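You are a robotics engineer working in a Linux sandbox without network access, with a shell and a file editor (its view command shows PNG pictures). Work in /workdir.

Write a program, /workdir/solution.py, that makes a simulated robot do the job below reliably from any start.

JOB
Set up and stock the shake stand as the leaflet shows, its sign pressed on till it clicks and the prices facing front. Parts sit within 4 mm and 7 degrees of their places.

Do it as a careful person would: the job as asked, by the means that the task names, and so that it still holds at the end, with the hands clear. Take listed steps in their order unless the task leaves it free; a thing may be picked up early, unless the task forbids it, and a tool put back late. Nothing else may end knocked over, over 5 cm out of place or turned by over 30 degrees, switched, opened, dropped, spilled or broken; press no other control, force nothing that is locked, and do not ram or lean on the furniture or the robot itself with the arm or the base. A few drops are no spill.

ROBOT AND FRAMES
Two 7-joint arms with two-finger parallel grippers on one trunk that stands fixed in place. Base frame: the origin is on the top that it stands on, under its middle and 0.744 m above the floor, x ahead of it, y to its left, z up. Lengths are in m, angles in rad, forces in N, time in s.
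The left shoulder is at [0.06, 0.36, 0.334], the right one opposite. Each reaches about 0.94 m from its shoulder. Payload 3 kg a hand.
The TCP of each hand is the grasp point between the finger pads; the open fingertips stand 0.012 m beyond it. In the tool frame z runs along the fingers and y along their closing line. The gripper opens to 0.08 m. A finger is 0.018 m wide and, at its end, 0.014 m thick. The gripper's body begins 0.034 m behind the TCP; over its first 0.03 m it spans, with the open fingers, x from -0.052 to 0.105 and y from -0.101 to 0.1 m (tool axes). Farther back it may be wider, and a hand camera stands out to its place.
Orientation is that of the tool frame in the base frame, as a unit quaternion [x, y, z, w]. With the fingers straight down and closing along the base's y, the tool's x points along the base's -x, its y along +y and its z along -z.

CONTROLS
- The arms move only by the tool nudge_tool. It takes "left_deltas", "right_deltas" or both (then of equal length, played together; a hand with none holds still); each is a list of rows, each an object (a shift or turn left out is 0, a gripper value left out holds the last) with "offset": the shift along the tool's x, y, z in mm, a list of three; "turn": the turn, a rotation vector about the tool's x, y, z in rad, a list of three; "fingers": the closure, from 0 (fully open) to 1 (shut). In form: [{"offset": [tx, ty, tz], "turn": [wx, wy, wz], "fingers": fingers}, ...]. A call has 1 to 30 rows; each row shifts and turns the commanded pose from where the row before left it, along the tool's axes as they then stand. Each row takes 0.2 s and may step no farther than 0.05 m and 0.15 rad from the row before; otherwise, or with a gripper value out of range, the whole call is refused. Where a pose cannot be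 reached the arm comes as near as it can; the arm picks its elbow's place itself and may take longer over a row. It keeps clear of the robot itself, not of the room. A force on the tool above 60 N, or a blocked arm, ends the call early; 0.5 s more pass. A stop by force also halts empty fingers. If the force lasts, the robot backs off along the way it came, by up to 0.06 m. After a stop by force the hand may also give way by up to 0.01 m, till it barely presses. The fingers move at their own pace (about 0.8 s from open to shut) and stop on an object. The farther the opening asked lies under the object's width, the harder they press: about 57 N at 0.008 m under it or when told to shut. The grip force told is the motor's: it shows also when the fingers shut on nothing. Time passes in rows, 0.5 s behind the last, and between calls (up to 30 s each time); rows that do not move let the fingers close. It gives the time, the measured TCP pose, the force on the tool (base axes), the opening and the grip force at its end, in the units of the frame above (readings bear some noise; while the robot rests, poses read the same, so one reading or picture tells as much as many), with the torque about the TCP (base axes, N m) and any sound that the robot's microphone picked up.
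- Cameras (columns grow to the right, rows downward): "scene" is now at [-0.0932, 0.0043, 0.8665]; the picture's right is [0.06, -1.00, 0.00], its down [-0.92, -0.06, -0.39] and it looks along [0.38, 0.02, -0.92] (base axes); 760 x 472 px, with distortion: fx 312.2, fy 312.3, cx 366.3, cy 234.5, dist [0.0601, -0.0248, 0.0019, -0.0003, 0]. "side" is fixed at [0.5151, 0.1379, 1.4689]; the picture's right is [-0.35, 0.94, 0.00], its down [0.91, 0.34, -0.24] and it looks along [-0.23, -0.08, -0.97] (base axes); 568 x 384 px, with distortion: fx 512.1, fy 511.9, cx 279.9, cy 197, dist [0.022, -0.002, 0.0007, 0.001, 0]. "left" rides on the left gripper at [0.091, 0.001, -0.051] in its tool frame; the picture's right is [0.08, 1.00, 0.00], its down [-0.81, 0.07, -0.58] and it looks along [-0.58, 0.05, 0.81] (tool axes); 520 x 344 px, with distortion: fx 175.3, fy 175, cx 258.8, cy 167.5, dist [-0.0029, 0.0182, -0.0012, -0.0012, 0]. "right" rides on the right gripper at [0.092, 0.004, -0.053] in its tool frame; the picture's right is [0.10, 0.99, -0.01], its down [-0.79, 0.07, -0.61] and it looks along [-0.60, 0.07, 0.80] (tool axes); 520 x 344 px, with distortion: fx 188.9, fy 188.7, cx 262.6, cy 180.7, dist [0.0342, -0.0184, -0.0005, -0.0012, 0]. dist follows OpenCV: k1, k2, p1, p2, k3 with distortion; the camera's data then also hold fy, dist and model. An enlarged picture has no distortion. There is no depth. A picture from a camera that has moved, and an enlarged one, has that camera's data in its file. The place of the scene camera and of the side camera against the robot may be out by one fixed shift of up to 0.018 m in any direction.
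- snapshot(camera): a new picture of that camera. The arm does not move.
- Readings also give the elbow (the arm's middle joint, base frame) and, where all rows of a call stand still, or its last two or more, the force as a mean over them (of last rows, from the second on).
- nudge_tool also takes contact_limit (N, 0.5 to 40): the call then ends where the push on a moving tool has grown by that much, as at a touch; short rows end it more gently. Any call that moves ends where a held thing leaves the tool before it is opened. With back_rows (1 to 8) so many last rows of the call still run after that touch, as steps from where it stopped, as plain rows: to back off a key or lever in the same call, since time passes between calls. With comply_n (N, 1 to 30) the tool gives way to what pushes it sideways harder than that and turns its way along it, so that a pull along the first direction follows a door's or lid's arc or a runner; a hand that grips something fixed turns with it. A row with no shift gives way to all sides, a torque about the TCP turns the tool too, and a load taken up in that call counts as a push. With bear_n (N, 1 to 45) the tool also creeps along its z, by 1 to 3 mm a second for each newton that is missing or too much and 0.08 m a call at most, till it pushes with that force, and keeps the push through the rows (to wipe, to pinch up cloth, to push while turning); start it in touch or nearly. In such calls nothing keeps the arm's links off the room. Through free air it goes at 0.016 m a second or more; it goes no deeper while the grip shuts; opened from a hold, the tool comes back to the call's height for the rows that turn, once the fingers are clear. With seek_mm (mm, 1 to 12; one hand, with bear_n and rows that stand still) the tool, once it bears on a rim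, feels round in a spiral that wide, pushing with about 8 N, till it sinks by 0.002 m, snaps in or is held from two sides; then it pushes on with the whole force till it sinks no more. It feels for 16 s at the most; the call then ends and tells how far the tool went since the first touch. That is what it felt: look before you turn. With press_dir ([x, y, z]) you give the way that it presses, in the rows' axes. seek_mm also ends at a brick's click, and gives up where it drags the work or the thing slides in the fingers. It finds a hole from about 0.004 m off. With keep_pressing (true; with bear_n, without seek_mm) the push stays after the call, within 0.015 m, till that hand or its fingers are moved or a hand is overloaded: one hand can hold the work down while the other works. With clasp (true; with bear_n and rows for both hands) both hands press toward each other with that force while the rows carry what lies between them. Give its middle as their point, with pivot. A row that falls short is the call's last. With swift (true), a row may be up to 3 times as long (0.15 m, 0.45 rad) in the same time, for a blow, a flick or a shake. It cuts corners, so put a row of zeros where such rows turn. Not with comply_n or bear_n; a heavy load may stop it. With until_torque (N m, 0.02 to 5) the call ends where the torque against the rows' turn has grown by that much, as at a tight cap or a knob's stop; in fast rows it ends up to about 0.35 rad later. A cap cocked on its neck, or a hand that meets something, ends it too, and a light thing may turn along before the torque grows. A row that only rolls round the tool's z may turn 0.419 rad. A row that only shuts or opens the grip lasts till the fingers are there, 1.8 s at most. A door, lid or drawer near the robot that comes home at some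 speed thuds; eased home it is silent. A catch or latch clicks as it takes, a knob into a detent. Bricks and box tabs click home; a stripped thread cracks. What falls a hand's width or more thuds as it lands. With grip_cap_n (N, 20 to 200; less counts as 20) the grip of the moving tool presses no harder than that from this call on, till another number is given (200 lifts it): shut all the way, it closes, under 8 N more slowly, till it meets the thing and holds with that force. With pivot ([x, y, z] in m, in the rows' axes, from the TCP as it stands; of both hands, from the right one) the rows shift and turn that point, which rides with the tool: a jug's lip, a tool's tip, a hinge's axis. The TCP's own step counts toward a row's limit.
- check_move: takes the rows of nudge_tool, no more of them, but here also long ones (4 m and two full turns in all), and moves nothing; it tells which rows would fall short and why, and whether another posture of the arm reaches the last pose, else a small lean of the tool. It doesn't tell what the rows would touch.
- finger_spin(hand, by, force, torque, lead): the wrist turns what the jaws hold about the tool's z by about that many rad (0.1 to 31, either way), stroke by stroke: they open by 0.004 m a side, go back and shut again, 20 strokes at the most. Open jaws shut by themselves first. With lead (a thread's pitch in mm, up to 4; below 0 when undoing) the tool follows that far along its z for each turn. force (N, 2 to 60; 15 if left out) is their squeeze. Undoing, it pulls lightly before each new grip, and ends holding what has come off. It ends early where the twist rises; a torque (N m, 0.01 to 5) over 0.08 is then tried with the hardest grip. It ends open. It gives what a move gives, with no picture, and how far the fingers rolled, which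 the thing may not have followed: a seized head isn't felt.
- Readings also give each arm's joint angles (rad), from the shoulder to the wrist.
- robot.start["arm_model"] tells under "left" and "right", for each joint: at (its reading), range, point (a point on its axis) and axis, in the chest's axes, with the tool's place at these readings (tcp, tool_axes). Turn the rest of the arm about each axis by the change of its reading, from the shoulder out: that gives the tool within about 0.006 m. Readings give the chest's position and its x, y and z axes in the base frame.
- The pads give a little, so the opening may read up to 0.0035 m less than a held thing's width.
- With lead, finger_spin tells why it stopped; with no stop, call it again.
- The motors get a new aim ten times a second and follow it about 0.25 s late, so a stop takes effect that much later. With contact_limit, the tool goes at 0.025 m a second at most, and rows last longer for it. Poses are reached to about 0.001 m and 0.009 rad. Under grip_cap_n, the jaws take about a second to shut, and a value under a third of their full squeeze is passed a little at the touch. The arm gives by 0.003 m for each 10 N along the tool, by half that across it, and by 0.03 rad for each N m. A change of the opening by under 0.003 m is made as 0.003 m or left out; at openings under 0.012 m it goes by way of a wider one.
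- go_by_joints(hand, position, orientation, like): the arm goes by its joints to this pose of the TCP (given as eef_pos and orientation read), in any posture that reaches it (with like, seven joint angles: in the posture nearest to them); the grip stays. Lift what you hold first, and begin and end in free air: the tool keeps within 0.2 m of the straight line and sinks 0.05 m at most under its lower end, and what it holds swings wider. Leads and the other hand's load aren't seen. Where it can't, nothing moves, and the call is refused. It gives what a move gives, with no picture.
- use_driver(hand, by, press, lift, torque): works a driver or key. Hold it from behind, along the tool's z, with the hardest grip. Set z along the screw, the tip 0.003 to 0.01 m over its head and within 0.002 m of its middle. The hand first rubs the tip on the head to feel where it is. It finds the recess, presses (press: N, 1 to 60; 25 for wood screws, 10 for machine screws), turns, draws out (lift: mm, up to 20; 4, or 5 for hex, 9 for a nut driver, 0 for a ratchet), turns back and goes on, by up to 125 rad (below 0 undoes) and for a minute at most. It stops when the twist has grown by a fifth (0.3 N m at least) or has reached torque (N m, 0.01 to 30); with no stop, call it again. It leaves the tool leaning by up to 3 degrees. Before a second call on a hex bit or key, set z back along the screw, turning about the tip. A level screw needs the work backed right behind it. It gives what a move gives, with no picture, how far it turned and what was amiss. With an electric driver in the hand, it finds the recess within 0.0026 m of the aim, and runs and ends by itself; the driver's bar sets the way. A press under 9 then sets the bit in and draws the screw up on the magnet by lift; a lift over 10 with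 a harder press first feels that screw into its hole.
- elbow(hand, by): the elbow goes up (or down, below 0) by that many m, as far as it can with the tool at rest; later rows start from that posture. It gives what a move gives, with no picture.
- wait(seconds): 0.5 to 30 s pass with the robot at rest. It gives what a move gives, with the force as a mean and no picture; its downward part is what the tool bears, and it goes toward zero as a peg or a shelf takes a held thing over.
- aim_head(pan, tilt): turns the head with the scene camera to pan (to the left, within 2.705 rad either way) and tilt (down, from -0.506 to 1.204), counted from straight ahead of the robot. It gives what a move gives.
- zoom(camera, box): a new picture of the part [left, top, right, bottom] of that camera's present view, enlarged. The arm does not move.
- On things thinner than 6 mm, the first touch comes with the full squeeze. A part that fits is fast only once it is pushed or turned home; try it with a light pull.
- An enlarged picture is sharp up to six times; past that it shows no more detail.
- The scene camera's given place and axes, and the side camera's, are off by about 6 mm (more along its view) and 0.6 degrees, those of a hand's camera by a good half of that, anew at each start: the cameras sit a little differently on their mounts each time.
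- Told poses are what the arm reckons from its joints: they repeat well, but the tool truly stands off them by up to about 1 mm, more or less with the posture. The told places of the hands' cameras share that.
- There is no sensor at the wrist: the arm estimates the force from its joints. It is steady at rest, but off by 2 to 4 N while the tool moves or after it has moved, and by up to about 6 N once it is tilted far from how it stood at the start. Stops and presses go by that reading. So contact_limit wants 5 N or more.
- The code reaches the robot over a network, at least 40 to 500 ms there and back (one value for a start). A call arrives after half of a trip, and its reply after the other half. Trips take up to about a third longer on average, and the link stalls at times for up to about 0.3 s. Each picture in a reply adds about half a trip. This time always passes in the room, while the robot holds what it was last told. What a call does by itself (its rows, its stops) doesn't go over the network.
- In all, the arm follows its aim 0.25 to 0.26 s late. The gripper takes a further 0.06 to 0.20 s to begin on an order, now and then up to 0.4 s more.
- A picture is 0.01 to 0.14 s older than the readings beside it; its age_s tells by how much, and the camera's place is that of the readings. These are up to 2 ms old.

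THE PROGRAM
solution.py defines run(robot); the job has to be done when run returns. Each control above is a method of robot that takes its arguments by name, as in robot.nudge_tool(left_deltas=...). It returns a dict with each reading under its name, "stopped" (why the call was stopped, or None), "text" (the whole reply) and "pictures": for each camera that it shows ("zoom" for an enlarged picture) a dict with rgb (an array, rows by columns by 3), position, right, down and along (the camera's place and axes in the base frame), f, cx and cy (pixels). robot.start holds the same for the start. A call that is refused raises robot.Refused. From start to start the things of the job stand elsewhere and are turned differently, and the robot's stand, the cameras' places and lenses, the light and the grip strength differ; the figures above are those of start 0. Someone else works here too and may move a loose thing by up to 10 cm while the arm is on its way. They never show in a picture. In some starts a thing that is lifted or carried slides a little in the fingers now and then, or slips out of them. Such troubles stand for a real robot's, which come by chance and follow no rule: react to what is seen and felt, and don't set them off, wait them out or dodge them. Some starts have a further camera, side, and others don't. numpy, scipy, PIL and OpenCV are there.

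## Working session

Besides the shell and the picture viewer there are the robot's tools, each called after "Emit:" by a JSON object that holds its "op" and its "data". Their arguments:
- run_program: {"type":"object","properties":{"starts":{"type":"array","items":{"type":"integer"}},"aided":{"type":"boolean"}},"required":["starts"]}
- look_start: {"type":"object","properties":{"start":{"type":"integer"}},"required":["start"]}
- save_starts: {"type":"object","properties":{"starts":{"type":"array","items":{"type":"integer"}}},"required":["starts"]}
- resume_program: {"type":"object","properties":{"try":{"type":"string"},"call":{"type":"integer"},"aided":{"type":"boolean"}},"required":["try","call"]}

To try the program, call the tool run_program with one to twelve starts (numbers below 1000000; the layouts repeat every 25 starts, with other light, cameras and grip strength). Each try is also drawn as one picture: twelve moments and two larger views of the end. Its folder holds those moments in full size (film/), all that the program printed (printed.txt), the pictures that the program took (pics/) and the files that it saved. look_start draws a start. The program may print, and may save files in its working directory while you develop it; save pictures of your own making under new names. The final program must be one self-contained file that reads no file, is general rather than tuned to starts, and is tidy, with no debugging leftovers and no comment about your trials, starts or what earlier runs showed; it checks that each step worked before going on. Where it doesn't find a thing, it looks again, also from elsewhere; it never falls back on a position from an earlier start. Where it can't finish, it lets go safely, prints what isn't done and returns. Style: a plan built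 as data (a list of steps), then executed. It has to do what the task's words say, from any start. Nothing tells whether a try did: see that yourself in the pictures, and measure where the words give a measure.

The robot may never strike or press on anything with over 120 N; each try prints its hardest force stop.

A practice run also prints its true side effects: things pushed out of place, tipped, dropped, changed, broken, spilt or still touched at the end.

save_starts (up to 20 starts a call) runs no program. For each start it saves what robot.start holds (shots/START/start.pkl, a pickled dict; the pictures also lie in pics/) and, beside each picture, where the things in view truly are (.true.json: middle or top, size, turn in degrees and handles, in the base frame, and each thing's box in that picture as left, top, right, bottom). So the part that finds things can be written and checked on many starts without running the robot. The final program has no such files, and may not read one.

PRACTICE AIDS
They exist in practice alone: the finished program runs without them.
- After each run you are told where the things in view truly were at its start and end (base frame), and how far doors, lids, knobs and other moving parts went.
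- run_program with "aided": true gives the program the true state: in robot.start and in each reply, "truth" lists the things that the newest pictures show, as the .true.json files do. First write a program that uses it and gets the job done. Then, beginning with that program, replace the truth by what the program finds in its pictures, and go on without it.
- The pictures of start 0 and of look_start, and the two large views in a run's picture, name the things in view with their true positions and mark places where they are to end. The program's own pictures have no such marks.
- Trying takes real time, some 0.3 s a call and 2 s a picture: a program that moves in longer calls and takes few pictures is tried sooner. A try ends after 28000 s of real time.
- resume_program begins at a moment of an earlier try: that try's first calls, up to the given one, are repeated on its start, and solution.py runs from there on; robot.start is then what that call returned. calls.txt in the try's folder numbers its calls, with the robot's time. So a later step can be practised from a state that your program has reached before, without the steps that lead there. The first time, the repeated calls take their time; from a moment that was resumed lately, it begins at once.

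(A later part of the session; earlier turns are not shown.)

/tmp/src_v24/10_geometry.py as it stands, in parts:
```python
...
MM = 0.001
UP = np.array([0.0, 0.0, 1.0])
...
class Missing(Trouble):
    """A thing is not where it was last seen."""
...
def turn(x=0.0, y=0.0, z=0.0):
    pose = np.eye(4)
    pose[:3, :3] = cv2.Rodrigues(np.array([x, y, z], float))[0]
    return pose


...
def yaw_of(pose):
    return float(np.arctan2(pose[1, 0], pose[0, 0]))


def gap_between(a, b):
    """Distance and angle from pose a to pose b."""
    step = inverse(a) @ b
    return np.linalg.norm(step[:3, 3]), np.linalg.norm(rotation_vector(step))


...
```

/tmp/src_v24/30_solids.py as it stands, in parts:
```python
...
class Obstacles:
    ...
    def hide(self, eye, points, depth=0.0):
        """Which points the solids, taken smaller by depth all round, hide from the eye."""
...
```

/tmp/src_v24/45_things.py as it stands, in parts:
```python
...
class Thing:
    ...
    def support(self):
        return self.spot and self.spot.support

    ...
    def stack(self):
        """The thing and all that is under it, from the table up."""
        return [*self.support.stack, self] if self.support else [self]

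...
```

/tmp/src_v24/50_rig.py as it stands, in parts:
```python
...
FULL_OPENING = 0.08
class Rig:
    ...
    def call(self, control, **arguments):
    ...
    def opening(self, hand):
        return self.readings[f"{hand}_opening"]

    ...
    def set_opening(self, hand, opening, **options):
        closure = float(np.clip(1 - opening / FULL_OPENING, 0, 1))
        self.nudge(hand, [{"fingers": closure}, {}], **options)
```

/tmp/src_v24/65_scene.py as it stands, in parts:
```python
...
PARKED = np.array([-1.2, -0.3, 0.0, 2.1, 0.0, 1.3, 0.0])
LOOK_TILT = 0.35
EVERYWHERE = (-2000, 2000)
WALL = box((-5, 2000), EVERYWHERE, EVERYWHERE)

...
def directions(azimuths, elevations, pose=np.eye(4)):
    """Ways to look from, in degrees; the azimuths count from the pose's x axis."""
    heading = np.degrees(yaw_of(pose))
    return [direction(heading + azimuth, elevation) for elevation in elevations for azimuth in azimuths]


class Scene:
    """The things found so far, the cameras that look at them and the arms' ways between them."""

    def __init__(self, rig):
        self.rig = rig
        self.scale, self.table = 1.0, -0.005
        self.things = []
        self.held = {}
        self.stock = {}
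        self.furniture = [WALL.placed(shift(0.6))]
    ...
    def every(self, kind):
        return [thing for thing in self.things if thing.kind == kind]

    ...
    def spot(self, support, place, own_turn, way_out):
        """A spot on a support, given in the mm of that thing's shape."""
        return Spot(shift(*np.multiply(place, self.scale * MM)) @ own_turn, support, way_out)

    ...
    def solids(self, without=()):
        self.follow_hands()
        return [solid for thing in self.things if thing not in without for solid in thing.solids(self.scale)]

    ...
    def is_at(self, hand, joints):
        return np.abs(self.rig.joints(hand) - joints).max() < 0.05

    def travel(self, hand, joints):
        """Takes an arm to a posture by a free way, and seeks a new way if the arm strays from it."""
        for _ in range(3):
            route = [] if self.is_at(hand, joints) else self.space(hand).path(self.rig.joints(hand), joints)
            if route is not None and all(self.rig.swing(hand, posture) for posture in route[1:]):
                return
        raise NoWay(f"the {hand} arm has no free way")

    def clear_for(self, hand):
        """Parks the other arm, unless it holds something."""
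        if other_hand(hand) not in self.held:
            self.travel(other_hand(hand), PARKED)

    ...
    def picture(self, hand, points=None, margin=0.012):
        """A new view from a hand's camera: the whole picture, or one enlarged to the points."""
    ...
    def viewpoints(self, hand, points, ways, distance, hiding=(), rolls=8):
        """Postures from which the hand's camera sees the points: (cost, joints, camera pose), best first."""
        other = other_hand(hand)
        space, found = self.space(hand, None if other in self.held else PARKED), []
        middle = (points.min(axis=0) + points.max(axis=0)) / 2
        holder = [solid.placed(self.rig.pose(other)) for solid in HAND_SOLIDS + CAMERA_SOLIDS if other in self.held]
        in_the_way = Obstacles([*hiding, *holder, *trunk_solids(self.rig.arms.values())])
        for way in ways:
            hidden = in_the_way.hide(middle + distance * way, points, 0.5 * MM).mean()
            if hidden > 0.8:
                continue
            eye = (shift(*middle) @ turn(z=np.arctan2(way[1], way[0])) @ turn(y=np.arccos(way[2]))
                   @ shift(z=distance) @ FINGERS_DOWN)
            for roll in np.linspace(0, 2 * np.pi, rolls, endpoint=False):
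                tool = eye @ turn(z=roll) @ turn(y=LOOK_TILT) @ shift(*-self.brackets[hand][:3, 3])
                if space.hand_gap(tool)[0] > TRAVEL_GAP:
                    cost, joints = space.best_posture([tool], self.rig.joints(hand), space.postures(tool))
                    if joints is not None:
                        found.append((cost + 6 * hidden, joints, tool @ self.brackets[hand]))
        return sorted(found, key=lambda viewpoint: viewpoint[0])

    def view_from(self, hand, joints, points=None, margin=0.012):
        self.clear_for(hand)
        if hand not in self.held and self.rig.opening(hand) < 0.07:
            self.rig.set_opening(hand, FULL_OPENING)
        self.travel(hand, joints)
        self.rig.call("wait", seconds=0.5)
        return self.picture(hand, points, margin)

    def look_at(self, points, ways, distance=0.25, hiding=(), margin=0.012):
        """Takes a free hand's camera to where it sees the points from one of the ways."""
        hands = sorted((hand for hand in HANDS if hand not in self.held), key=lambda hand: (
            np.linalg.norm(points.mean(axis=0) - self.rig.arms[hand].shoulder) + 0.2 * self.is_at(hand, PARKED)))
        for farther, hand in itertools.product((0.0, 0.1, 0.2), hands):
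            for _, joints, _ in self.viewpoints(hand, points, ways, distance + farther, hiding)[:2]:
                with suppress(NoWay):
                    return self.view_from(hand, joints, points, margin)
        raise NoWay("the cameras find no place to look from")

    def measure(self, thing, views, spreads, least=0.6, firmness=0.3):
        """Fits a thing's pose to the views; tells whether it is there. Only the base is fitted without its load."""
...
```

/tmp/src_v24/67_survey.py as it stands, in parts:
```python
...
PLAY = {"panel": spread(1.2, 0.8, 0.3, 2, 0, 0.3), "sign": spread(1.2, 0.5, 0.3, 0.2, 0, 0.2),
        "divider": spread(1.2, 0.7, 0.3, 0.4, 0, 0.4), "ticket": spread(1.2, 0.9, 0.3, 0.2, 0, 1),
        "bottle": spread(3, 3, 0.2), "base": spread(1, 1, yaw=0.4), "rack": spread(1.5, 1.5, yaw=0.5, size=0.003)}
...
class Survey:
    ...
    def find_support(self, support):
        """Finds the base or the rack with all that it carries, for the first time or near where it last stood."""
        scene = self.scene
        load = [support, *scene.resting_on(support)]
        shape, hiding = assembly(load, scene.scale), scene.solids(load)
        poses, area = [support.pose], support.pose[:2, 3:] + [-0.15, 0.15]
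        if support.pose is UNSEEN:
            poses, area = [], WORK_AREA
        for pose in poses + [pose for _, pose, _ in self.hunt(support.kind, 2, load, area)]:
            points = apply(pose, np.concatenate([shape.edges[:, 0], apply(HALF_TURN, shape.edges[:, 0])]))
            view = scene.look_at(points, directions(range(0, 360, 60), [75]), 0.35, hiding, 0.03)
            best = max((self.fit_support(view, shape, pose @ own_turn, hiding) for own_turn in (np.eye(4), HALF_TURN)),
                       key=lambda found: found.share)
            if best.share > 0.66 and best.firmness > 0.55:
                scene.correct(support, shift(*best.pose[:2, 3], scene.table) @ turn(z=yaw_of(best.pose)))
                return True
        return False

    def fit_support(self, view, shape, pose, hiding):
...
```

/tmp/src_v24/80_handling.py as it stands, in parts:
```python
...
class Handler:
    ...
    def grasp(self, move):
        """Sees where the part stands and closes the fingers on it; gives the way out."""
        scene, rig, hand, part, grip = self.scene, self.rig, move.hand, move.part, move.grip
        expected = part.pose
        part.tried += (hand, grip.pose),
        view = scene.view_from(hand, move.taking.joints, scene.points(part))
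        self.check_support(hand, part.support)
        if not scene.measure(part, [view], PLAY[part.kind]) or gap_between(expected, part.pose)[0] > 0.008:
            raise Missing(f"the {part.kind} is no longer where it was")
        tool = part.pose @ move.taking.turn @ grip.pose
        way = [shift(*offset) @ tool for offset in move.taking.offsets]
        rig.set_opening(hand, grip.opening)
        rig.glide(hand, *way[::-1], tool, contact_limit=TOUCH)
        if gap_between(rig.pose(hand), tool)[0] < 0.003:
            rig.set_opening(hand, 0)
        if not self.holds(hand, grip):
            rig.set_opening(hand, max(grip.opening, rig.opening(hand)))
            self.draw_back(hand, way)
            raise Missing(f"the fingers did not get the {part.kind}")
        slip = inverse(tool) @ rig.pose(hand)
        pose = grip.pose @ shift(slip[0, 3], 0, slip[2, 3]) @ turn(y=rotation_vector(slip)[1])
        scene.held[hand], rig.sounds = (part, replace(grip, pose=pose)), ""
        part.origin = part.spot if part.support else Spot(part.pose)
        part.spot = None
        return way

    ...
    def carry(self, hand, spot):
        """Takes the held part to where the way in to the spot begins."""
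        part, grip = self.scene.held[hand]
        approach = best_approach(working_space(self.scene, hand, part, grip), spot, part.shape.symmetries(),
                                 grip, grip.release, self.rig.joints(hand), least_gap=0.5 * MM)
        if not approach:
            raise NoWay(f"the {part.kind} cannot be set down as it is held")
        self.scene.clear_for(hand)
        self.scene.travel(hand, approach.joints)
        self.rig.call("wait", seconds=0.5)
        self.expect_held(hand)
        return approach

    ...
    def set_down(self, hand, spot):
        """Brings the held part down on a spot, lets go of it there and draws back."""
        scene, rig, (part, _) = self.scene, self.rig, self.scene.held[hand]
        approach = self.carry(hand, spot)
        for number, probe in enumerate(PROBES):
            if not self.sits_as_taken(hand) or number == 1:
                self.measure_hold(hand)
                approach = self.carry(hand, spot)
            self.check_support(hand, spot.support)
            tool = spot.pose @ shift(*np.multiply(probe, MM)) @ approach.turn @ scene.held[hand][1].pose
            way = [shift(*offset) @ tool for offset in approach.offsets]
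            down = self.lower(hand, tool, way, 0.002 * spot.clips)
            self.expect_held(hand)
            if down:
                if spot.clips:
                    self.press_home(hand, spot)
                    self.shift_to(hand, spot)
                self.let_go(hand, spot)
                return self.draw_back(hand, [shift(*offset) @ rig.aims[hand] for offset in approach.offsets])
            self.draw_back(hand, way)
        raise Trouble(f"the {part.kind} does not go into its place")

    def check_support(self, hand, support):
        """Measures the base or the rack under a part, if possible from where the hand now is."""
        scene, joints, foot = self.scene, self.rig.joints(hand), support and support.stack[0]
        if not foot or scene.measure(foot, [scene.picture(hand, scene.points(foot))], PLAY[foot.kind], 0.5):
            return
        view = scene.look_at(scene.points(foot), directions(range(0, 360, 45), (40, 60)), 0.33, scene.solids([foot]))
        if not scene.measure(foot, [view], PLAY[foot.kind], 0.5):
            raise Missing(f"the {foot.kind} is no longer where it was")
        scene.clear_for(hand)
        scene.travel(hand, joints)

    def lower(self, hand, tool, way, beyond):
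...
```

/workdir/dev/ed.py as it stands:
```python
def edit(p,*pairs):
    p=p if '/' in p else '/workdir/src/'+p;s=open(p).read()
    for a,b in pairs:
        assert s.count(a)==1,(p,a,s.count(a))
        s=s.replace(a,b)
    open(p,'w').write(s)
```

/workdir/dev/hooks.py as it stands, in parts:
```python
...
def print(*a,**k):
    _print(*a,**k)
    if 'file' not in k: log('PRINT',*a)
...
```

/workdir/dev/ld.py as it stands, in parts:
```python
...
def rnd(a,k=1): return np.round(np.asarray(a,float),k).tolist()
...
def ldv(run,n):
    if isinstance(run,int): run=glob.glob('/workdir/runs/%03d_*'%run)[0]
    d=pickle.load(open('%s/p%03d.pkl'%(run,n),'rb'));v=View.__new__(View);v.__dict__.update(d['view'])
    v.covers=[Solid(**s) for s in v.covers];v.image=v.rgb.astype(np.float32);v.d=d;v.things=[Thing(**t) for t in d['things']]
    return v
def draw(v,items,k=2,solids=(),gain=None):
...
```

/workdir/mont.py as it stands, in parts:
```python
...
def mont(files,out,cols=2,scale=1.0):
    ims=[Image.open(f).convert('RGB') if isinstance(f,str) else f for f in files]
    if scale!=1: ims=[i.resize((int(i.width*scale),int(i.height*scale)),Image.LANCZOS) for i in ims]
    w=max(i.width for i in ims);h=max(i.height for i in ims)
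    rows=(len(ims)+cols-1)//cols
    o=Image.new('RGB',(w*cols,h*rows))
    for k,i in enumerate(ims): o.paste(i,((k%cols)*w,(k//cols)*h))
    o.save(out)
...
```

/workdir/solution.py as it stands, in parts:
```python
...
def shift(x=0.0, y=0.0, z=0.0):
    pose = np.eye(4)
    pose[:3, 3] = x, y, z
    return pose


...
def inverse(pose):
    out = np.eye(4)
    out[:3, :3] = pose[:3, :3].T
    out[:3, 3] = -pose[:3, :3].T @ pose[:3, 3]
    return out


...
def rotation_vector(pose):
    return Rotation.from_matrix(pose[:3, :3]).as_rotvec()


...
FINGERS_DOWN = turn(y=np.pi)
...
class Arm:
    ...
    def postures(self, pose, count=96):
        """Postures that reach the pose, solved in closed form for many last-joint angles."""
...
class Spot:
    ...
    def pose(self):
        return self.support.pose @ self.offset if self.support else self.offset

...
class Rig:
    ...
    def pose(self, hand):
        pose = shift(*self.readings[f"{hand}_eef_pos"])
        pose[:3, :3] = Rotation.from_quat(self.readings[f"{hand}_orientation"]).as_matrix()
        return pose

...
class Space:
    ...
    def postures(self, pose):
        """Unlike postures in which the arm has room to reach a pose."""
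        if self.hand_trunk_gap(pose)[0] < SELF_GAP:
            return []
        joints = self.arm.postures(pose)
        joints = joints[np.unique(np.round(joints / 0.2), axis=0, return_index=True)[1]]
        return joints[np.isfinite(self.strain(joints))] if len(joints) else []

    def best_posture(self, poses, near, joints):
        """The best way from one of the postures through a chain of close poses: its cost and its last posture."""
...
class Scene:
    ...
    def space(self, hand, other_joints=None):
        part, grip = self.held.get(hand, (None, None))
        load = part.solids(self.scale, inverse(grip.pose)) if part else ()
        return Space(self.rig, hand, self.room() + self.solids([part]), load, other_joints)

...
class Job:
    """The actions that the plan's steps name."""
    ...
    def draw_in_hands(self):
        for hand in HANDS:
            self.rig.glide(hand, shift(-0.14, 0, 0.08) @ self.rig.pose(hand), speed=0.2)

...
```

```bash
cd /workdir && cat dev/hooks.py dev/sim.py dev/ld.py dev/layouts.py dev/odd.sh dev/t23.py mk; ls runs | tail -20
```

```text
import pickle,time,traceback
KIND={'stand base':'base','punched back panel':'panel','header sign':'sign','lane divider':'divider','price ticket':'ticket','shake bottle':'bottle','slotted block':'rack'}
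TRUTHF=open('truth.txt','w');SWINGS=open('swings.txt','w');LOGF=open('log.txt','w');DEV={'n':0,'t':0,'truth':[],'t0':time.time()}
def log(*a): print('[%d|%.0f|%.0f]'%(DEV.get('calls',0),DEV['t'],time.time()-DEV['t0']),*a,file=LOGF,flush=True)
def rnd(a,k=1): return np.round(np.asarray(a,float),k).tolist()
_call=Rig.call
def call(self,control,**k):
    DEV['calls']=DEV.get('calls',0)+1
    if control=='go_by_joints': q0=self.joints(k['hand'])
    try: r=_call(self,control,**k)
    except Trouble as e:
        log('   REFUSED',e,*((k['hand'],q0.tolist(),rnd(k['like'],3)) if control=='go_by_joints' else ()));raise
    if control=='go_by_joints':
        print(k['hand'],q0.tolist(),rnd(k['like'],3),round(r['t']-DEV['t'],1),file=SWINGS,flush=True)
        if np.abs(self.joints(k['hand'])-k['like']).max()>0.12: log('   ODD POSTURE',k['hand'],q0.tolist(),rnd(k['like'],3),self.joints(k['hand']).tolist())
    DEV['t']=r.get('t',DEV['t'])
    if control in('zoom','snapshot'):
        DEV['truth']=r.get('truth') or []
        for t in DEV['truth']:
            if 'size' in t:
                L=DEV.setdefault('seen',{}).setdefault(t['name'],[])
                if not any(np.linalg.norm(np.subtract(c,t['centre']))<0.004 for c in L): L.append(t['centre']);print(DEV['calls'],round(DEV['t']),t['name'],t['centre'],t['yaw'],t['tilt'],file=TRUTHF,flush=True)
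    if control=='nudge_tool' and ('near' in r['text'] or 'short' in r['text']): log('   ?',r['text'][:260].replace(chr(10),' | '))
    if r.get('stopped') or r.get('heard'): log('   !',control,(r.get('stopped') or '')[:200].replace('the force on the tool changed by as much as was asked','touch').split('; the commanded')[0],r.get('heard'))
    return r
Rig.call=call
_picture=Scene.picture
def picture(self,camera,*a,**k):
    v=_picture(self,camera,*a,**k);DEV['n']+=1;v.n=DEV['n']
    d={k:x for k,x in v.__dict__.items() if k not in('image','covers')};d['covers']=[s.__dict__ for s in v.covers];self.solids()
    pickle.dump(dict(view=d,truth=DEV['truth'],scale=self.scale,table=self.table,things=[{k:x for k,x in t.__dict__.items() if k in('kind','pose','flavour')} for t in self.things],state={k:v for k,v in self.rig.readings.items() if k not in('pictures','arm_model','truth')}),open('p%03d.pkl'%v.n,'wb'))
    return v
Scene.picture=picture
def true_error(thing,scale):
    c=[t for t in DEV['truth'] if KIND.get(t['name'])==thing.kind and 'size' in t]
    if not c: return ''
    M=thing.pose@shift(z=thing.shape.height*scale*MM/2)
    t=min(c,key=lambda t:np.linalg.norm(t['centre']-M[:3,3]))
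    return 'TRUE %s yaw %.1f tilt %s'%(rnd(apply(inverse(M),t['centre'])/MM),(t['yaw']-np.degrees(yaw_of(M))+45)%90-45,t['tilt'])
_fit=fit
def fit(*a,**k):
    DEV['fit']=_fit(*a,**k);return DEV['fit']
_measure=Scene.measure
def measure(self,thing,views,*a,**k):
    self.solids();old=thing.pose;ok=_measure(self,thing,views,*a,**k);d=inverse(old)@DEV['fit'].pose
    log('  measure',thing.kind,[v.n for v in views],ok,'%.2f/%.2f'%(DEV['fit'].share,DEV['fit'].firmness),'moved',rnd(d[:3,3]/MM),rnd(np.degrees(rotation_vector(d))),true_error(thing,self.scale))
    return ok
Scene.measure=measure

def wrap(owner,name,before=None,after=None):
    f=getattr(owner,name) if isinstance(owner,type) else owner[name]
    def g(*a,**k):
        if before: log(name,*before(*a,**k))
        r=f(*a,**k)
        if after: log(name,'->',*after(r,*a,**k))
        return r
    setattr(owner,name,g) if isinstance(owner,type) else owner.__setitem__(name,g)
_print=print
def print(*a,**k):
    _print(*a,**k)
    if 'file' not in k: log('PRINT',*a)
def P(p): return rnd(p[:3,3]/MM,0),round(np.degrees(yaw_of(p)))
class Pick(pickle.Pickler):
    def persistent_id(s,o):
        if isinstance(o,type) and o.__name__ in globals() and globals()[o.__name__] is o and o.__module__==Job.__module__: return o.__name__
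        if isinstance(o,Rig): return 'RIG'
def save_state(j,s):
    v=j.survey.views;j.survey.views=[]
    try: Pick(open('state%04d.pkl'%DEV.get('calls',0),'wb')).dump((s.title,j))
    finally: j.survey.views=v
    return ['=====',s.title]
def load_state(robot,path):
    rig=Rig(robot)
    class U(pickle.Unpickler):
        def persistent_load(s,n): return rig if n=='RIG' else globals()[n]
    return U(open(path,'rb')).load()
wrap(globals(),'carry_out',save_state)
wrap(globals(),'hunt',None,lambda r,v,kind,*a:[kind,[('%.2f'%c,*P(p)[0][:2]) for c,p,s in r[:8]]])
wrap(globals(),'next_move',None,lambda m,sc,parts,spot:[m.hand,m.part.kind,m.part.flavour,'cost %.2f grip %.2f'%(m.cost,m.grip.cost),'direct' if m.spot is spot else ('VIA',P(m.spot.pose))])
wrap(Survey,'fit_support',None,lambda f,s,v,*a:[v.n,'%.2f'%f.share,P(f.pose),'%.3f'%f.scale])
wrap(Survey,'read_ticket',None,lambda r,s,t,v:[r,round(np.degrees(yaw_of(t.pose))),[x['yaw'] for x in DEV['truth'] if x['name']=='price ticket' and 'size' in x and np.hypot(*(x['centre']-t.pose[:3,3])[:2])<0.02]])
wrap(globals(),'better_place',None,lambda m,sc,seats:[P(sc.the('base').pose),m and (m.hand,P(m.spot.pose)) or 'stay'])
wrap(Handler,'shove',lambda s,m:['SHOVE',m.part.kind])
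wrap(Job,'sits',None,lambda r,j,seat,v:[r,rnd(np.multiply(miss_of(j.scene,seat.parts(j.scene)[0]),(1000,57.3))) if seat.parts(j.scene)[0].seat else '-'])
wrap(Survey,'calibrate',None,lambda r,s:[s.scene.scale,s.scene.table,{h:(rnd(m[:3,3]/MM),rnd(rotation_vector(m)*1000)) for h,m in s.scene.mounts.items()}])
wrap(Survey,'read_leaflet',None,lambda r,s:['%.2f'%DEV['fit'].share,rnd(np.exp(s.lane_colours),0),list(s.scene.stock.values())])
wrap(Survey,'name_flavours',None,lambda r,s,parts,c,f:[(p.flavour,P(p.pose),rnd(x,2)) for p,x in zip(parts,c)])
wrap(Handler,'lower',None,lambda r,s,h,tool,way,b:[r,'left',rnd((s.rig.pose(h)-tool)[:3,3]@s.scene.the('base').pose[:3,:3]/MM),'open',s.rig.opening(h),'F',s.rig.readings[h+'_contact_force']])
wrap(Handler,'grasp',None,lambda r,s,m:[s.rig.opening(m.hand),'%.4f'%m.grip.width,s.rig.readings[m.hand+'_grip_force']])
wrap(Handler,'shift_to',None,lambda r,s,h,sp:[s.rig.readings[h+'_contact_force'],s.rig.readings[h+'_moment'],rnd((s.rig.pose(h)@inverse(s.scene.held[h][1].pose)-sp.ideal)[:3,3]/MM)])
wrap(Handler,'measure_hold',lambda s,h:['HOLD'])
_run=run
def run(robot):
    try:
        if 'RESUME' in globals():
            title,job=load_state(robot,RESUME);plan=make_plan();plan=plan[[s.title for s in plan].index(title):]
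            globals()['make_plan']=lambda:plan;Job.__init__=lambda s,r:s.__dict__.update(job.__dict__)
        _run(robot)
    except Exception: log('CRASH',traceback.format_exc())
exec(open('/workdir/dev/ld.py').read());exec(open('/workdir/dev/layouts.py').read().split('def things_of')[0])
def job_of(l,k=0):
    f=Fake(k);f.snapshot=lambda camera:f.start
    job=Job(f);sc=job.scene;sc.scale=s=l['s'];sc.table=l['z'];sc.unexplored=[]
    for h in HANDS: job.rig.readings[h+'_joint angles']=PARKED
    L=l['leaflet'];ls=L['size'][0]/0.42;LP=shift(*L['centre'][:2],l['z'])@turn(z=np.radians(L['yaw']))
    sc.furniture=[WALL.placed(shift(*LP[:3,3])@shift(0.118)@turn(z=[-.055,0,.03,-.045,.02,0,-.03,.075,.1,0,.075,.08][k%25] if k%25<12 else 0)),SHAPES['leaflet'].solids[0].placed(LP,ls).grown(5*MM)]
    rack=Thing('rack',l['rack']);sc.things=[Thing('base',l['base']),rack]
    for kind,x,y,a in RACK_SLOTS:
        sp=sc.spot(rack,(x,y,RACK_FLOOR),turn(z=np.radians(a)),OUT_OF_RACK);sc.things.append(Thing(kind,sp.pose,sp))
    rng=np.random.default_rng(k)
    for t,fl,fv in zip(sc.every('ticket'),l['flips'],rng.permutation(3)):
        t.flavour=fv
        if not fl: t.spot=replace(t.spot,offset=t.spot.offset@HALF_TURN);t.pose=t.spot.pose
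    B=(list(l['bottles'])+[shift(0.3,-0.55-0.08*i,l['z']) for i in range(6)])[:6]
    sc.things+=[Thing('bottle',p,Spot(p),flavour=i%3) for i,p in enumerate(B)]
    sc.stock={(r,i):i for r in ROWS for i in range(3)}
    return job
def dry(job,kinds=None):
    sc=job.scene;out=[]
    for seat in stand_seats():
        spot=seat.spot(sc);parts=seat.parts(sc)
        txt=''
        try:
            while kinds is None or seat.kind in kinds:
                m=next_move(sc,parts,spot);parts=[m.part];txt+='%s%.1f'%(m.hand[0].upper(),m.cost)
                m.part.pose,m.part.spot=m.spot.pose,m.spot
                if m.spot is spot: break
        except NoWay: txt+='XXX'
        seat.settle(sc,parts[0])
        if txt: out.append(seat.kind[0]+':'+txt)
    return out
def P(p): return rnd(p[:2,3]/MM,0),round(np.degrees(yaw_of(p)))
exec(open('/workdir/dev/off.py').read())
from PIL import Image
from mont import mont
def rnd(a,k=1): return np.round(np.asarray(a,float),k).tolist()
def last(): return sorted(glob.glob('/workdir/runs/*'))[-1]
def ldv(run,n):
    if isinstance(run,int): run=glob.glob('/workdir/runs/%03d_*'%run)[0]
    d=pickle.load(open('%s/p%03d.pkl'%(run,n),'rb'));v=View.__new__(View);v.__dict__.update(d['view'])
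    v.covers=[Solid(**s) for s in v.covers];v.image=v.rgb.astype(np.float32);v.d=d;v.things=[Thing(**t) for t in d['things']]
    return v
def draw(v,items,k=2,solids=(),gain=None):
    a=v.rgb*(gain or 230/np.percentile(v.rgb,99));im=cv2.resize(np.clip(a,0,255).astype(np.uint8),None,fx=k,fy=k,interpolation=cv2.INTER_CUBIC)
    for shape,pose,s in items:
        P=moved(pose,s,np.zeros(7));e=apply(P,shape.edges_seen_from(apply(np.linalg.inv(P),v.eye)))
        ok=v.shows(e.mean(1),[x.placed(pose,s) for x in shape.solids]+list(solids),0.0003)
        for (p,q),o in zip((v.project(e)+0.5)*k-0.5,ok):
            if o: m=p+(q-p)*0.5;cv2.line(im,tuple((p*16).astype(int).tolist()),tuple((m*16).astype(int).tolist()),(255,0,0),1,cv2.LINE_AA,4)
    cv2.putText(im,str(v.__dict__.get('n','')),(3,14),0,0.5,(0,255,255))
    return Image.fromarray(im)
def recal(V,P0,s):
    M=[]
    for v in V:
        f=Fit(P0,s)
        for sp in(spread(7,7,yaw=3,size=0.05),spread(2,2,0,.4,.4,1,0.015)): f=fit([v],SHAPES['base'],f.pose,f.scale,sp)
        M+=f.matches
    return calibrate(M,P0,s,{h:np.eye(4) for h in HANDS})
def layout(k):
    t={}
    for j in(k,k+25,k+50,k+75):
        for n,v in truth(j).items():
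            for a in v:
                L=t.setdefault(n,[])
                if not any(np.hypot(*np.subtract(a['centre'],b['centre'])[:2])<0.01 for b in L): L.append(a)
    b=t['base'][0];s=b['size'][0]/0.2;z=b['foot_top_z'][0]
    P=lambda a,zz=z:shift(*a['centre'][:2],zz)@turn(z=np.radians(a['yaw']))
    rack=P(t['sign'][0])@HALF_TURN@shift(y=-4.5*s*MM)
    L=t.get('leaflet',[dict(centre=[0.62,-0.2,0.13],size=[0.42,0.2,0.27],yaw=-90)])[0]
    flips=[abs((a['yaw']-t['sign'][0]['yaw']+180)%360-180)>90 for a in sorted(t['ticket'],key=lambda a:apply(inverse(rack),a['centre'])[0])]
    return dict(s=s,z=z,base=P(b),rack=rack,bottles=[P(a) for a in t['bottle']],leaflet=L,flips=flips)
def things_of(l):
    s=l['s'];at=lambda T,x,y,z:T@shift(x*s*MM,y*s*MM,z*s*MM)
    B,R=l['base'],l['rack'];Q=turn(z=np.pi/2)
    jobs=[(Thing('panel',at(R,0,55,6)@turn(x=0.05)),at(B,0,PANEL_SLOT,FLOOR)),(Thing('sign',at(R,0,4.5,6)),at(B,0,PANEL_SLOT,FLOOR+138))]
    jobs+=[(Thing('divider',at(R,135*k,0,6)@Q),at(B,30*k,TRAY_MIDDLE,FLOOR)@Q) for k in(-1,1)]
    spots=[at(B,x,y,FLOOR) for y in ROWS.values() for x in LANES]
    jobs+=[(Thing('bottle',p),g) for p,g in zip(l['bottles'],spots)]
    jobs+=[(Thing('ticket',at(R,75*(k-1),-55,6)@(np.eye(4) if l['flips'][k] else HALF_TURN)),at(B,LANES[lane],TICKET_SLOT,FLOOR+4)) for k,lane in((2,1),(0,2),(1,0))]
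    L=l['leaflet']
    fixed=[Solid(shift(*L['centre'])@turn(z=np.radians(L['yaw']))@turn(x=-np.arctan2(L['size'][1],L['size'][2]))@shift(y=0.077),np.array([L['size'][0]/2,0.08,np.hypot(*L['size'][1:])/2])),box((-500,1000),(-1500,1500),(-100,l['z']*1000)),box((L['centre'][0]*1000+115,1500),(-1500,1500),(-100,2000)),box((-500,1000),(L['centre'][1]*1000+990,1500),(0,250))]
    return [Thing('base',B),Thing('rack',R)],jobs,fixed
#!/bin/sh
# unusual log lines
for r in "$@"; do echo "## $r"; grep -v "sits -> False -\|measure panel \[\]\|measure sign \[\]" $r/log.txt | grep "False\|PRINT\|HOLD\|SHOVE\|REFUSED\| ! \| ? \|VIA\|CRASH\|shift_to" | grep -v "snap$" | cut -c1-${W:-170}; done
exec(open('/workdir/dev/sim.py').read())
for k in map(int,sys.argv[1:]):
    l=layout(k);t=time.time();job=job_of(l,k);m=better_place(job.scene,stand_seats())
    print(k,P(l['base']),'->',m and (P(m.spot.pose),m.hand,round(m.cost,1)) or 'stay','%.0fs'%(time.time()-t),flush=True)
    if 1:
        job.scene.the("base").pose=m.spot.pose if m else l["base"];print('   ',*dry(job),flush=True)
#!/bin/sh
cd /workdir && cat src/*.py dev/hooks.py "$@" > solution.py && python -m py_compile solution.py && rm -rf __pycache__
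021_start106
021_start107
021_start108
021_start109
021_start110
021_start111
022_start1
022_start105
022_start106
022_start3
023_start105
024_start105
025_start4
025_start7
025_start8
025_start9
026_start4
026_start7
026_start8
026_start9
```

```bash
cd /workdir && for r in 4 8 9; do grep -A14 "===== read the price" runs/026_start$r/log.txt | cut -c1-170; done; cat dev/off.py; cat mont.py dev/mont.py 2>/dev/null | head -30
```

```text
[72|130|123] carry_out ===== read the price tickets
[77|137|128]   measure ticket [19] False 0.23/0.00 moved [-0.4, -0.1, 0.0] [0.0, 0.0, 0.0] TRUE [-1.2, -0.8, 0.3] yaw -0.4 tilt 0
[77|137|128] read_ticket -> None -107 [73.0]
[78|137|129]   measure ticket [20] False 0.31/0.09 moved [-0.2, -0.1, -0.0] [0.0, -0.0, 0.0] TRUE [-1.2, -0.4, 0.3] yaw -0.4 tilt 0
[78|137|129] read_ticket -> None -107 [73.0]
[79|137|129]   measure ticket [21] False 0.23/0.00 moved [0.2, -0.1, 0.0] [0.0, 0.0, 0.0] TRUE [-0.8, -0.9, 0.3] yaw -0.4 tilt 0
[79|137|129] read_ticket -> None -107 [73.0]
[85|144|135]   measure ticket [23] True 1.00/1.00 moved [-0.4, -0.5, -0.2] [0.0, 0.0, 0.1] TRUE [-0.8, -0.3, 0.6] yaw -0.5 tilt 0
[85|144|135] read_ticket -> [4.1859236 3.8636334 2.5783944] 73 [73.0]
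[86|144|135]   measure ticket [24] True 1.00/1.00 moved [-0.7, -0.6, -0.0] [0.0, 0.0, -0.5] TRUE [-0.4, 0.2, 0.4] yaw 0.1 tilt 0
[86|144|135] read_ticket -> [4.203256  3.9080834 3.6582987] 73 [73.0]
[87|144|136]   measure ticket [25] True 1.00/1.00 moved [-0.2, -0.6, -0.1] [0.0, -0.0, -0.9] TRUE [-0.7, -0.3, 0.5] yaw 0.5 tilt 0
[87|144|136] read_ticket -> [4.535179  4.0754385 4.0692725] 72 [73.0]
[87|144|136] name_flavours -> (2, ([228.0, 454.0, -2.0], 73), [4.19, 3.86, 2.58]) (0, ([207.0, 383.0, -1.0], 73), [4.2, 3.91, 3.66]) (1, ([185.0, 310.0, -1.0], 72), [4.54
[87|144|136] carry_out ===== see that the hands can get at the base
[72|151|137] carry_out ===== read the price tickets
[77|160|143]   measure ticket [19] False 0.37/0.25 moved [-0.7, 1.4, -0.1] [-0.0, 0.0, 0.1] TRUE [-0.2, 0.3, -0.1] yaw 0.3 tilt 0
[77|160|143] read_ticket -> None -89 [91.0]
[78|160|144]   measure ticket [20] False 0.32/0.15 moved [0.4, 1.0, -0.1] [-0.0, 0.0, 0.1] TRUE [0.6, 0.4, -0.1] yaw 0.3 tilt 0
[78|160|144] read_ticket -> None -89 [91.0]
[79|160|144]   measure ticket [21] False 0.39/0.30 moved [0.0, 1.1, -0.1] [-0.0, 0.0, 0.4] TRUE [0.5, 0.6, -0.1] yaw 0.3 tilt 0
[79|160|144] read_ticket -> None -89 [-89.0]
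[85|168|149]   measure ticket [23] True 1.00/1.00 moved [0.0, -0.1, -0.2] [-0.0, -0.0, 0.2] TRUE [-0.3, 0.4, 0.1] yaw 0.1 tilt 0
[85|168|149] read_ticket -> [4.4047046 4.211677  3.2884538] 91 [91.0]
[86|168|150]   measure ticket [24] True 1.00/1.00 moved [-0.2, -0.2, -0.1] [0.0, -0.0, -0.4] TRUE [0.8, 0.6, -0.0] yaw 0.7 tilt 0
[86|168|150] read_ticket -> [4.2353067 4.062961  3.722522 ] 90 [91.0]
[87|168|151]   measure ticket [25] True 0.94/0.90 moved [0.3, 0.0, -0.2] [-0.0, 0.0, -0.5] TRUE [0.3, 0.5, 0.1] yaw 0.8 tilt 0
[87|168|151] read_ticket -> [4.4625654 3.961723  3.8802145] -90 [-89.0]
[87|168|151] name_flavours -> (2, ([219.0, 443.0, 1.0], 91), [4.4, 4.21, 3.29]) (0, ([219.0, 371.0, 1.0], 90), [4.24, 4.06, 3.72]) (1, ([220.0, 298.0, 1.0], -90), [4.46, 
[87|168|151] carry_out ===== see that the hands can get at the base
[73|149|130] carry_out ===== read the price tickets
[78|157|136]   measure ticket [19] False 0.00/0.00 moved [-0.5, 0.0, 0.0] [-0.0, -0.0, -0.0] TRUE [-0.8, 0.9, 0.2] yaw 0.3 tilt 0
[78|157|136] read_ticket -> None -89 [91.0]
[79|157|137]   measure ticket [20] False 0.05/0.00 moved [-0.3, -0.0, 0.0] [0.0, 0.0, 0.0] TRUE [-0.5, 1.0, 0.2] yaw 0.3 tilt 0
[79|157|137] read_ticket -> None -89 [91.0]
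[80|157|138]   measure ticket [21] False 0.00/0.00 moved [0.0, 0.0, 0.0] [0.0, 0.0, 0.0] TRUE [-0.2, 1.1, 0.2] yaw 0.3 tilt 0
[80|157|138] read_ticket -> None -89 [91.0]
[86|166|143]   measure ticket [23] True 1.00/1.00 moved [-0.4, 0.8, -0.1] [-0.0, -0.0, 0.4] TRUE [-0.4, 0.1, 0.3] yaw -0.1 tilt 0
[86|166|143] read_ticket -> [4.069707  3.734877  2.6799827] 91 [91.0]
[87|166|144]   measure ticket [24] True 1.00/1.00 moved [-0.2, 0.5, -0.2] [-0.0, 0.0, 0.5] TRUE [-0.3, 0.5, 0.4] yaw -0.2 tilt 0
[87|166|144] read_ticket -> [3.9378827 3.6465063 3.3132734] 91 [91.0]
[88|166|145]   measure ticket [25] True 1.00/1.00 moved [-0.3, 0.6, -0.2] [-0.0, 0.0, -0.3] TRUE [0.1, 0.5, 0.4] yaw 0.6 tilt 0
[88|166|145] read_ticket -> [4.1632195 3.7227602 3.6515663] 90 [91.0]
[88|166|145] name_flavours -> (2, ([252.0, 461.0, -4.0], 91), [4.07, 3.73, 2.68]) (0, ([253.0, 388.0, -4.0], 91), [3.94, 3.65, 3.31]) (1, ([254.0, 315.0, -4.0], 90), [4.1
[88|166|145] carry_out ===== see that the hands can get at the base
import sys,glob,pickle,time; sys.path[:0]=['/workdir/dev','/workdir']
exec(''.join(open(f).read() for f in sorted(glob.glob('/workdir/src/*.py'))))
from tools import truth
class Fake:
    Refused=Exception
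    def __init__(s,k): s.start=pickle.load(open(f'/workdir/shots/{k}/start.pkl','rb'))
import sys
from PIL import Image
def mont(files,out,cols=2,scale=1.0):
    ims=[Image.open(f).convert('RGB') if isinstance(f,str) else f for f in files]
    if scale!=1: ims=[i.resize((int(i.width*scale),int(i.height*scale)),Image.LANCZOS) for i in ims]
    w=max(i.width for i in ims);h=max(i.height for i in ims)
    rows=(len(ims)+cols-1)//cols
    o=Image.new('RGB',(w*cols,h*rows))
    for k,i in enumerate(ims): o.paste(i,((k%cols)*w,(k//cols)*h))
    o.save(out)
if __name__=='__main__':
    mont(sys.argv[4:],sys.argv[1],int(sys.argv[2]),float(sys.argv[3]))
```

```bash
cd /workdir && cat > dev/t27.py <<'E'
exec(open('/workdir/dev/ld.py').read())
ims=[]
for r in (4,8,9):
    for n in (18,19):
        v=ldv('/workdir/runs/026_start%d'%r,n)
        ims.append(draw(v,[(t.shape,t.pose,v.d['scale']) for t in v.things if t.kind=='ticket'],k=1))
        print(r,n,rnd(v.eye*1000),v.rgb.shape)
mont(ims,'/workdir/v/a.png',2,0.7)
E
python dev/t27.py
```

```text
4 18 [346.0, 340.9, 191.7] (347, 520, 3)
4 19 [346.0, 340.9, 191.7] (347, 520, 3)
8 18 [365.9, 375.6, 197.2] (347, 520, 3)
8 19 [365.9, 375.6, 197.2] (347, 520, 3)
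9 18 [396.7, 390.7, 182.3] (347, 520, 3)
9 19 [396.7, 390.7, 182.3] (347, 520, 3)
```

View /workdir/v/a.png

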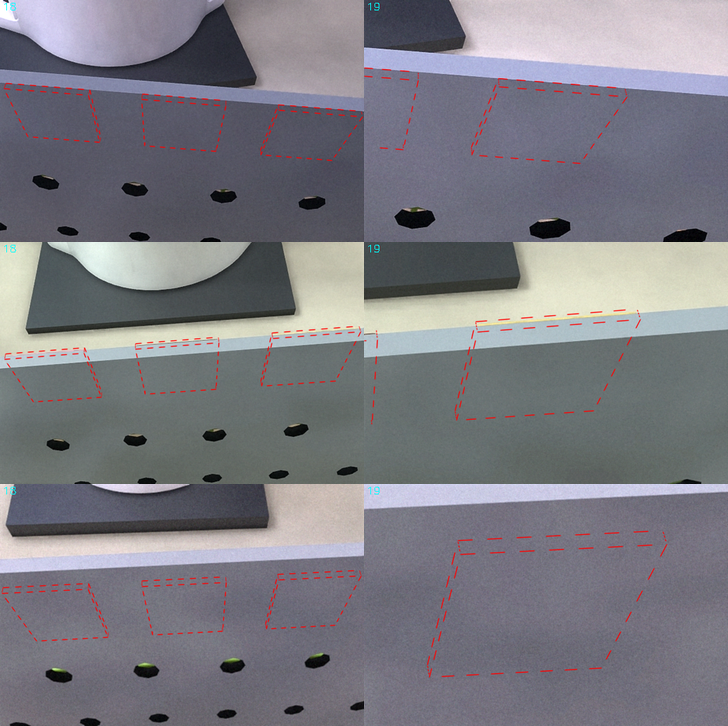

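```bash
cd /workdir && cat > /tmp/p.py <<'E'
exec(open('dev/ed.py').read())
edit('src/65_scene.py',
('''class Scene:
    """The things found''','''def good_first(choices, cost):
    """Of choices that begin with their cost: those under that cost as they come, then the others, best first."""
    others = []
    for choice in choices:
        if choice[0] < cost:
            yield choice
        else:
            others.append(choice)
    yield from sorted(others, key=lambda choice: choice[0])


class Scene:
    """The things found'''),
("in_the_way.hide(middle + distance * way, points, 0.5 * MM)","in_the_way.hide(middle + distance * way - 0.015 * UP, points, 0.5 * MM)"),
('''        for farther, hand in itertools.product((0.0, 0.1, 0.2), hands):
            for _, joints, _ in self.viewpoints(hand, points, ways, distance + farther, hiding)[:2]:
                with suppress(NoWay):
                    return self.view_from(hand, joints, points, margin)
''','''        choices = ((cost + 4 * farther, hand, joints) for farther, hand in itertools.product((0.0, 0.1, 0.2), hands)
                   for cost, joints, _ in self.viewpoints(hand, points, ways, distance + farther, hiding)[:2])
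        for _, hand, joints in good_first(choices, 3.5):
            with suppress(NoWay):
                return self.view_from(hand, joints, points, margin)
'''))
edit('src/67_survey.py',
('''turn(z=yaw_of(best.pose)))
''','''turn(z=yaw_of(best.pose)))
                for panel in set(load) & set(scene.every("panel")):
                    scene.measure(panel, [view], PLAY["panel"])
'''))
edit('src/80_handling.py',
('''        view = scene.view_from(hand, move.taking.joints, scene.points(part))
        self.check_support(hand, part.support)
        if not scene.measure(part, [view], PLAY[part.kind]) or gap_between(expected, part.pose)[0] > 0.008:
            raise Missing(f"the {part.kind} is no longer where it was")
''','''        scene.stand_at(hand, move.taking.joints)
        self.check_place(hand, *part.stack[:-1][:1], part)
        if gap_between(expected, part.pose)[0] > 0.008:
            raise Missing(f"the {part.kind} has been moved")
'''),
('''            self.check_support(hand, spot.support)
''','''            if spot.support:
                self.check_place(hand, spot.support.stack[0])
'''),
('''    def check_support(self, hand, support):
        """Measures the base or the rack under a part, if possible from where the hand now is."""
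        scene, joints, foot = self.scene, self.rig.joints(hand), support and support.stack[0]
        if not foot or scene.measure(foot, [scene.picture(hand, scene.points(foot))], PLAY[foot.kind], 0.5):
            return
        view = scene.look_at(scene.points(foot), directions(range(0, 360, 45), (40, 60)), 0.33, scene.solids([foot]))
        if not scene.measure(foot, [view], PLAY[foot.kind], 0.5):
            raise Missing(f"the {foot.kind} is no longer where it was")
        scene.clear_for(hand)
        scene.travel(hand, joints)
''','''    def check_place(self, hand, *things):
        """Measures things from where the hand now is, or else from elsewhere; the hand ends where it was."""
        scene, joints = self.scene, self.rig.joints(hand)
        for thing in things:
            points, play = scene.points(thing), (PLAY[thing.kind], 0.6 if thing.spot else 0.5)
            if not scene.measure(thing, [scene.picture(hand, points)], *play):
                view = scene.look_at(points, directions(OBLIQUE, (40, 60), thing.pose), 0.3, scene.solids([thing]))
                if not scene.measure(thing, [view], *play):
                    raise Missing(f"the {thing.kind} is no longer where it was")
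        scene.stand_at(hand, joints)
'''))
edit('src/65_scene.py',
('''    def view_from(self, hand, joints, points=None, margin=0.012):
        self.clear_for(hand)
        if hand not in self.held and self.rig.opening(hand) < 0.07:
            self.rig.set_opening(hand, FULL_OPENING)
        self.travel(hand, joints)
        self.rig.call("wait", seconds=0.5)
        return''','''    def stand_at(self, hand, joints):
        """Brings an arm to rest in a posture, with the other out of its way and empty fingers out of the view."""
        self.clear_for(hand)
        if hand not in self.held and self.rig.opening(hand) < 0.07:
            self.rig.set_opening(hand, FULL_OPENING)
        if not self.is_at(hand, joints):
            self.travel(hand, joints)
            self.rig.call("wait", seconds=0.5)

    def view_from(self, hand, joints, points=None, margin=0.012):
        self.stand_at(hand, joints)
        return'''),
('''LOOK_TILT = 0.35
''','''LOOK_TILT = 0.35
OBLIQUE = (30, 65, 115, 150, -30, -65, -115, -150)
'''))
edit('src/80_handling.py',
('''        self.scene.clear_for(hand)
        self.scene.travel(hand, approach.joints)
        self.rig.call("wait", seconds=0.5)
''','''        self.scene.stand_at(hand, approach.joints)
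'''))
E
python /tmp/p.py; cat dev/e10.py dev/t24.py dev/gaps.py
```

```text
import pickle
def run(robot):
    d=pickle.load(open('/workdir/runs/022_start105/p032.pkl','rb'));B=[t for t in d['things'] if t['kind']=='base'][0]['pose'];s=d['scale']
    print('arm_model' in robot.start)
    robot.start.setdefault('arm_model',pickle.load(open('/workdir/shots/5/start.pkl','rb'))['arm_model'])
    rig=Rig(robot);h='left'
    N=B@shift(0,PANEL_SLOT*s*MM,(FLOOR+138+29)*s*MM);M=B@shift(0,PANEL_SLOT*s*MM,(FLOOR+75)*s*MM)
    def see(tag):
        r=robot.snapshot(camera='scene');T={t['name']:t for t in r['truth'] if 'size' in t}
        if 'header sign' not in T: r=robot.snapshot(camera=h);T={t['name']:t for t in r['truth'] if 'size' in t}
        g,p=T['header sign'],T.get('punched back panel');t=inverse(B)@rig.pose(h)
        print(tag,'t %.0f'%rig.readings['t'],'sign y %.1f tilt %s'%(apply(inverse(N),g['centre'])[1]/MM,g['tilt']),p and 'panel y %.1f'%(apply(inverse(M),p['centre'])[1]/MM),'tool y %.1f lean %.2f'%(t[1,3]/MM-PANEL_SLOT*s,np.degrees(-t[1,2])),np.round(rig.force(h)@B[:3,:3],1),T.get('stand base',{}).get('centre'))
    def watch():
        rig.set_opening(h,0.03);see(' open')
        for w in(1,4,15): rig.call('wait',seconds=w);see('  wait')
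    see('start');T0=rig.pose(h);t=inverse(B)@T0
    U=B@shift(t[0,3],PANEL_SLOT*s*MM,t[2,3]+0.001)@turn(z=np.round(yaw_of(t@FINGERS_DOWN)/np.pi)*np.pi)@FINGERS_DOWN
    watch()
    for dy in(0,1.5,-1.5,0):
        rig.set_opening(h,0);G=B@shift(y=dy*MM)@inverse(B)@U
        rig.glide(h,shift(z=0.003)@G,G,speed=0.02);see('moved %s'%dy);watch()
exec(open('/workdir/dev/sim.py').read())
job=job_of(layout(8),8);A=job.rig.arms
np.set_printoptions(precision=3,suppress=True)
for q in ([-0.339, 0.026, 0.314, 1.92, -0.103, 1.194, -0.892],[-0.325, 0.014, 0.325, 1.953, -0.087, 1.145, -0.922],[-0.288, 0.016, 0.353, 1.97, -0.087, 1.112, -0.951],[-0.243, 0.037, 0.391, 1.97, -0.096, 1.084, -1.011]):
    F=A['left'].frames(np.array(q));p=apply(F[0,7],HAND_BALLS[:,:3]);i=np.argmax(p[:,0]+HAND_BALLS[:,3]);print(p[i],p[i,0]+HAND_BALLS[i,3],(Arm.balls(F)[0][:,0]+LINK_RADII).max())
ims=[]
for k in range(12):
    l=layout(k);st=Fake(k).start;v=View('scene',st['pictures']['scene'],np.eye(4));L=l['leaflet']
    g=grid(np.linspace(0.85,0.5,140),np.linspace(0.8,-0.8,520),[l['z']]).reshape(140,520,3)
    a=np.clip(v.colours(g)*1.3,0,255).astype(np.uint8)
    for x in (0.6,0.7,0.8): cv2.line(a,(0,int((0.85-x)*400)),(15,int((0.85-x)*400)),(255,0,0))
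    cv2.putText(a,str(k),(20,14),0,0.5,(0,255,255));ims.append(Image.fromarray(a))
    edge=[]
    for y in (0.1,0.2,0.3,0.4,0.5,0.6,-0.6,-0.7,-0.8):
        xs=np.arange(0.55,0.85,0.002);c=v.colours(grid(xs,np.linspace(y-.02,y+.02,9),[l['z']]).reshape(len(xs),9,3)).mean(1)
        d=np.linalg.norm(c[4:]-c[:-4],axis=1);edge.append(xs[2:-2][d.argmax()])
    print(k,L['centre'],L['yaw'],L['size'],'back %.3f'%(job_of(l,k).scene.furniture[0].pose[0,3]-job_of(l,k).scene.furniture[0].half[0]),np.array(edge))
mont(ims,'v/a.png',2)
def pair_gaps(rig,h,q,other=None):
    arm=rig.arms[h];F=arm.frames(np.array(q));L=Arm.balls(F);n=LINK_BALLS[:,0];o={}
    hb=np.concatenate([HAND_BALLS,finger_balls(0.08)]);H=carried_points(F[:,7],hb[:,:3])
    G={k:(L[:,n==k],LINK_RADII[n==k]) for k in range(1,8)};G[8]=(H,hb[:,3])
    S=trunk_solids(rig.arms.values());own,oth=(S[3:7],S[7:]) if h=='left' else (S[7:],S[3:7])
    for a in range(3,9):
        for b in range(1,a-2): o['%d-%d'%(a,b)]=ball_gaps(*G[a],*G[b])
        for nm,s in(('pole',S[:3]),('own',own),('oth',oth)): o['%d-%s'%(a,nm)]=(Obstacles(s).distance(G[a][0])-G[a][1]).min(1)
    o['7-5']=ball_gaps(*G[7],*G[5])
    return o
def tight(rig,h,q): return [(k,round(v[0]*1000)) for k,v in sorted(pair_gaps(rig,h,q).items(),key=lambda x:x[1][0])[:5]]
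```

```bash
cd /workdir && cat > dev/e11.py <<'E'
def run(robot):
    job=Job(robot);rig=job.rig;sc=job.scene;job.draw_in_hands();h='left'
    rig.set_opening(h,0.056)
    for about,tilt in((180,0),(180,20),(180,-20),(180,40),(180,-40),(0,20),(0,-20),(0,40),(0,-40)):
        R=turn(z=np.radians(about))@FINGERS_DOWN@turn(y=np.radians(tilt))
        if R[0,2]>0.01: continue
        top=shift(0.27,0.35,0.36)@R;sp=sc.space(h)
        c,q=sp.best_posture([top],None,sp.postures(top))
        if q is None: print(about,tilt,'none');continue
        sc.clear_for(h);sc.travel(h,q)
        for z in (0.035,0.08):
            poses=[rig.pose(h)]+[shift(x,0.35,z)@R for x in np.linspace(0.225,0.141,29)]
            rows=[dict(offset=((inverse(a)@b)[:3,3]/MM).tolist(),turn=rotation_vector(inverse(a)@b).tolist()) for a,b in zip(poses,poses[1:])]
            r=robot.check_move(left_deltas=rows);print(about,tilt,z,np.round(R[:3,0],1),r['text'][:330])
E
cat src/*.py dev/e11.py > solution.py
```

```text
(no output)
```

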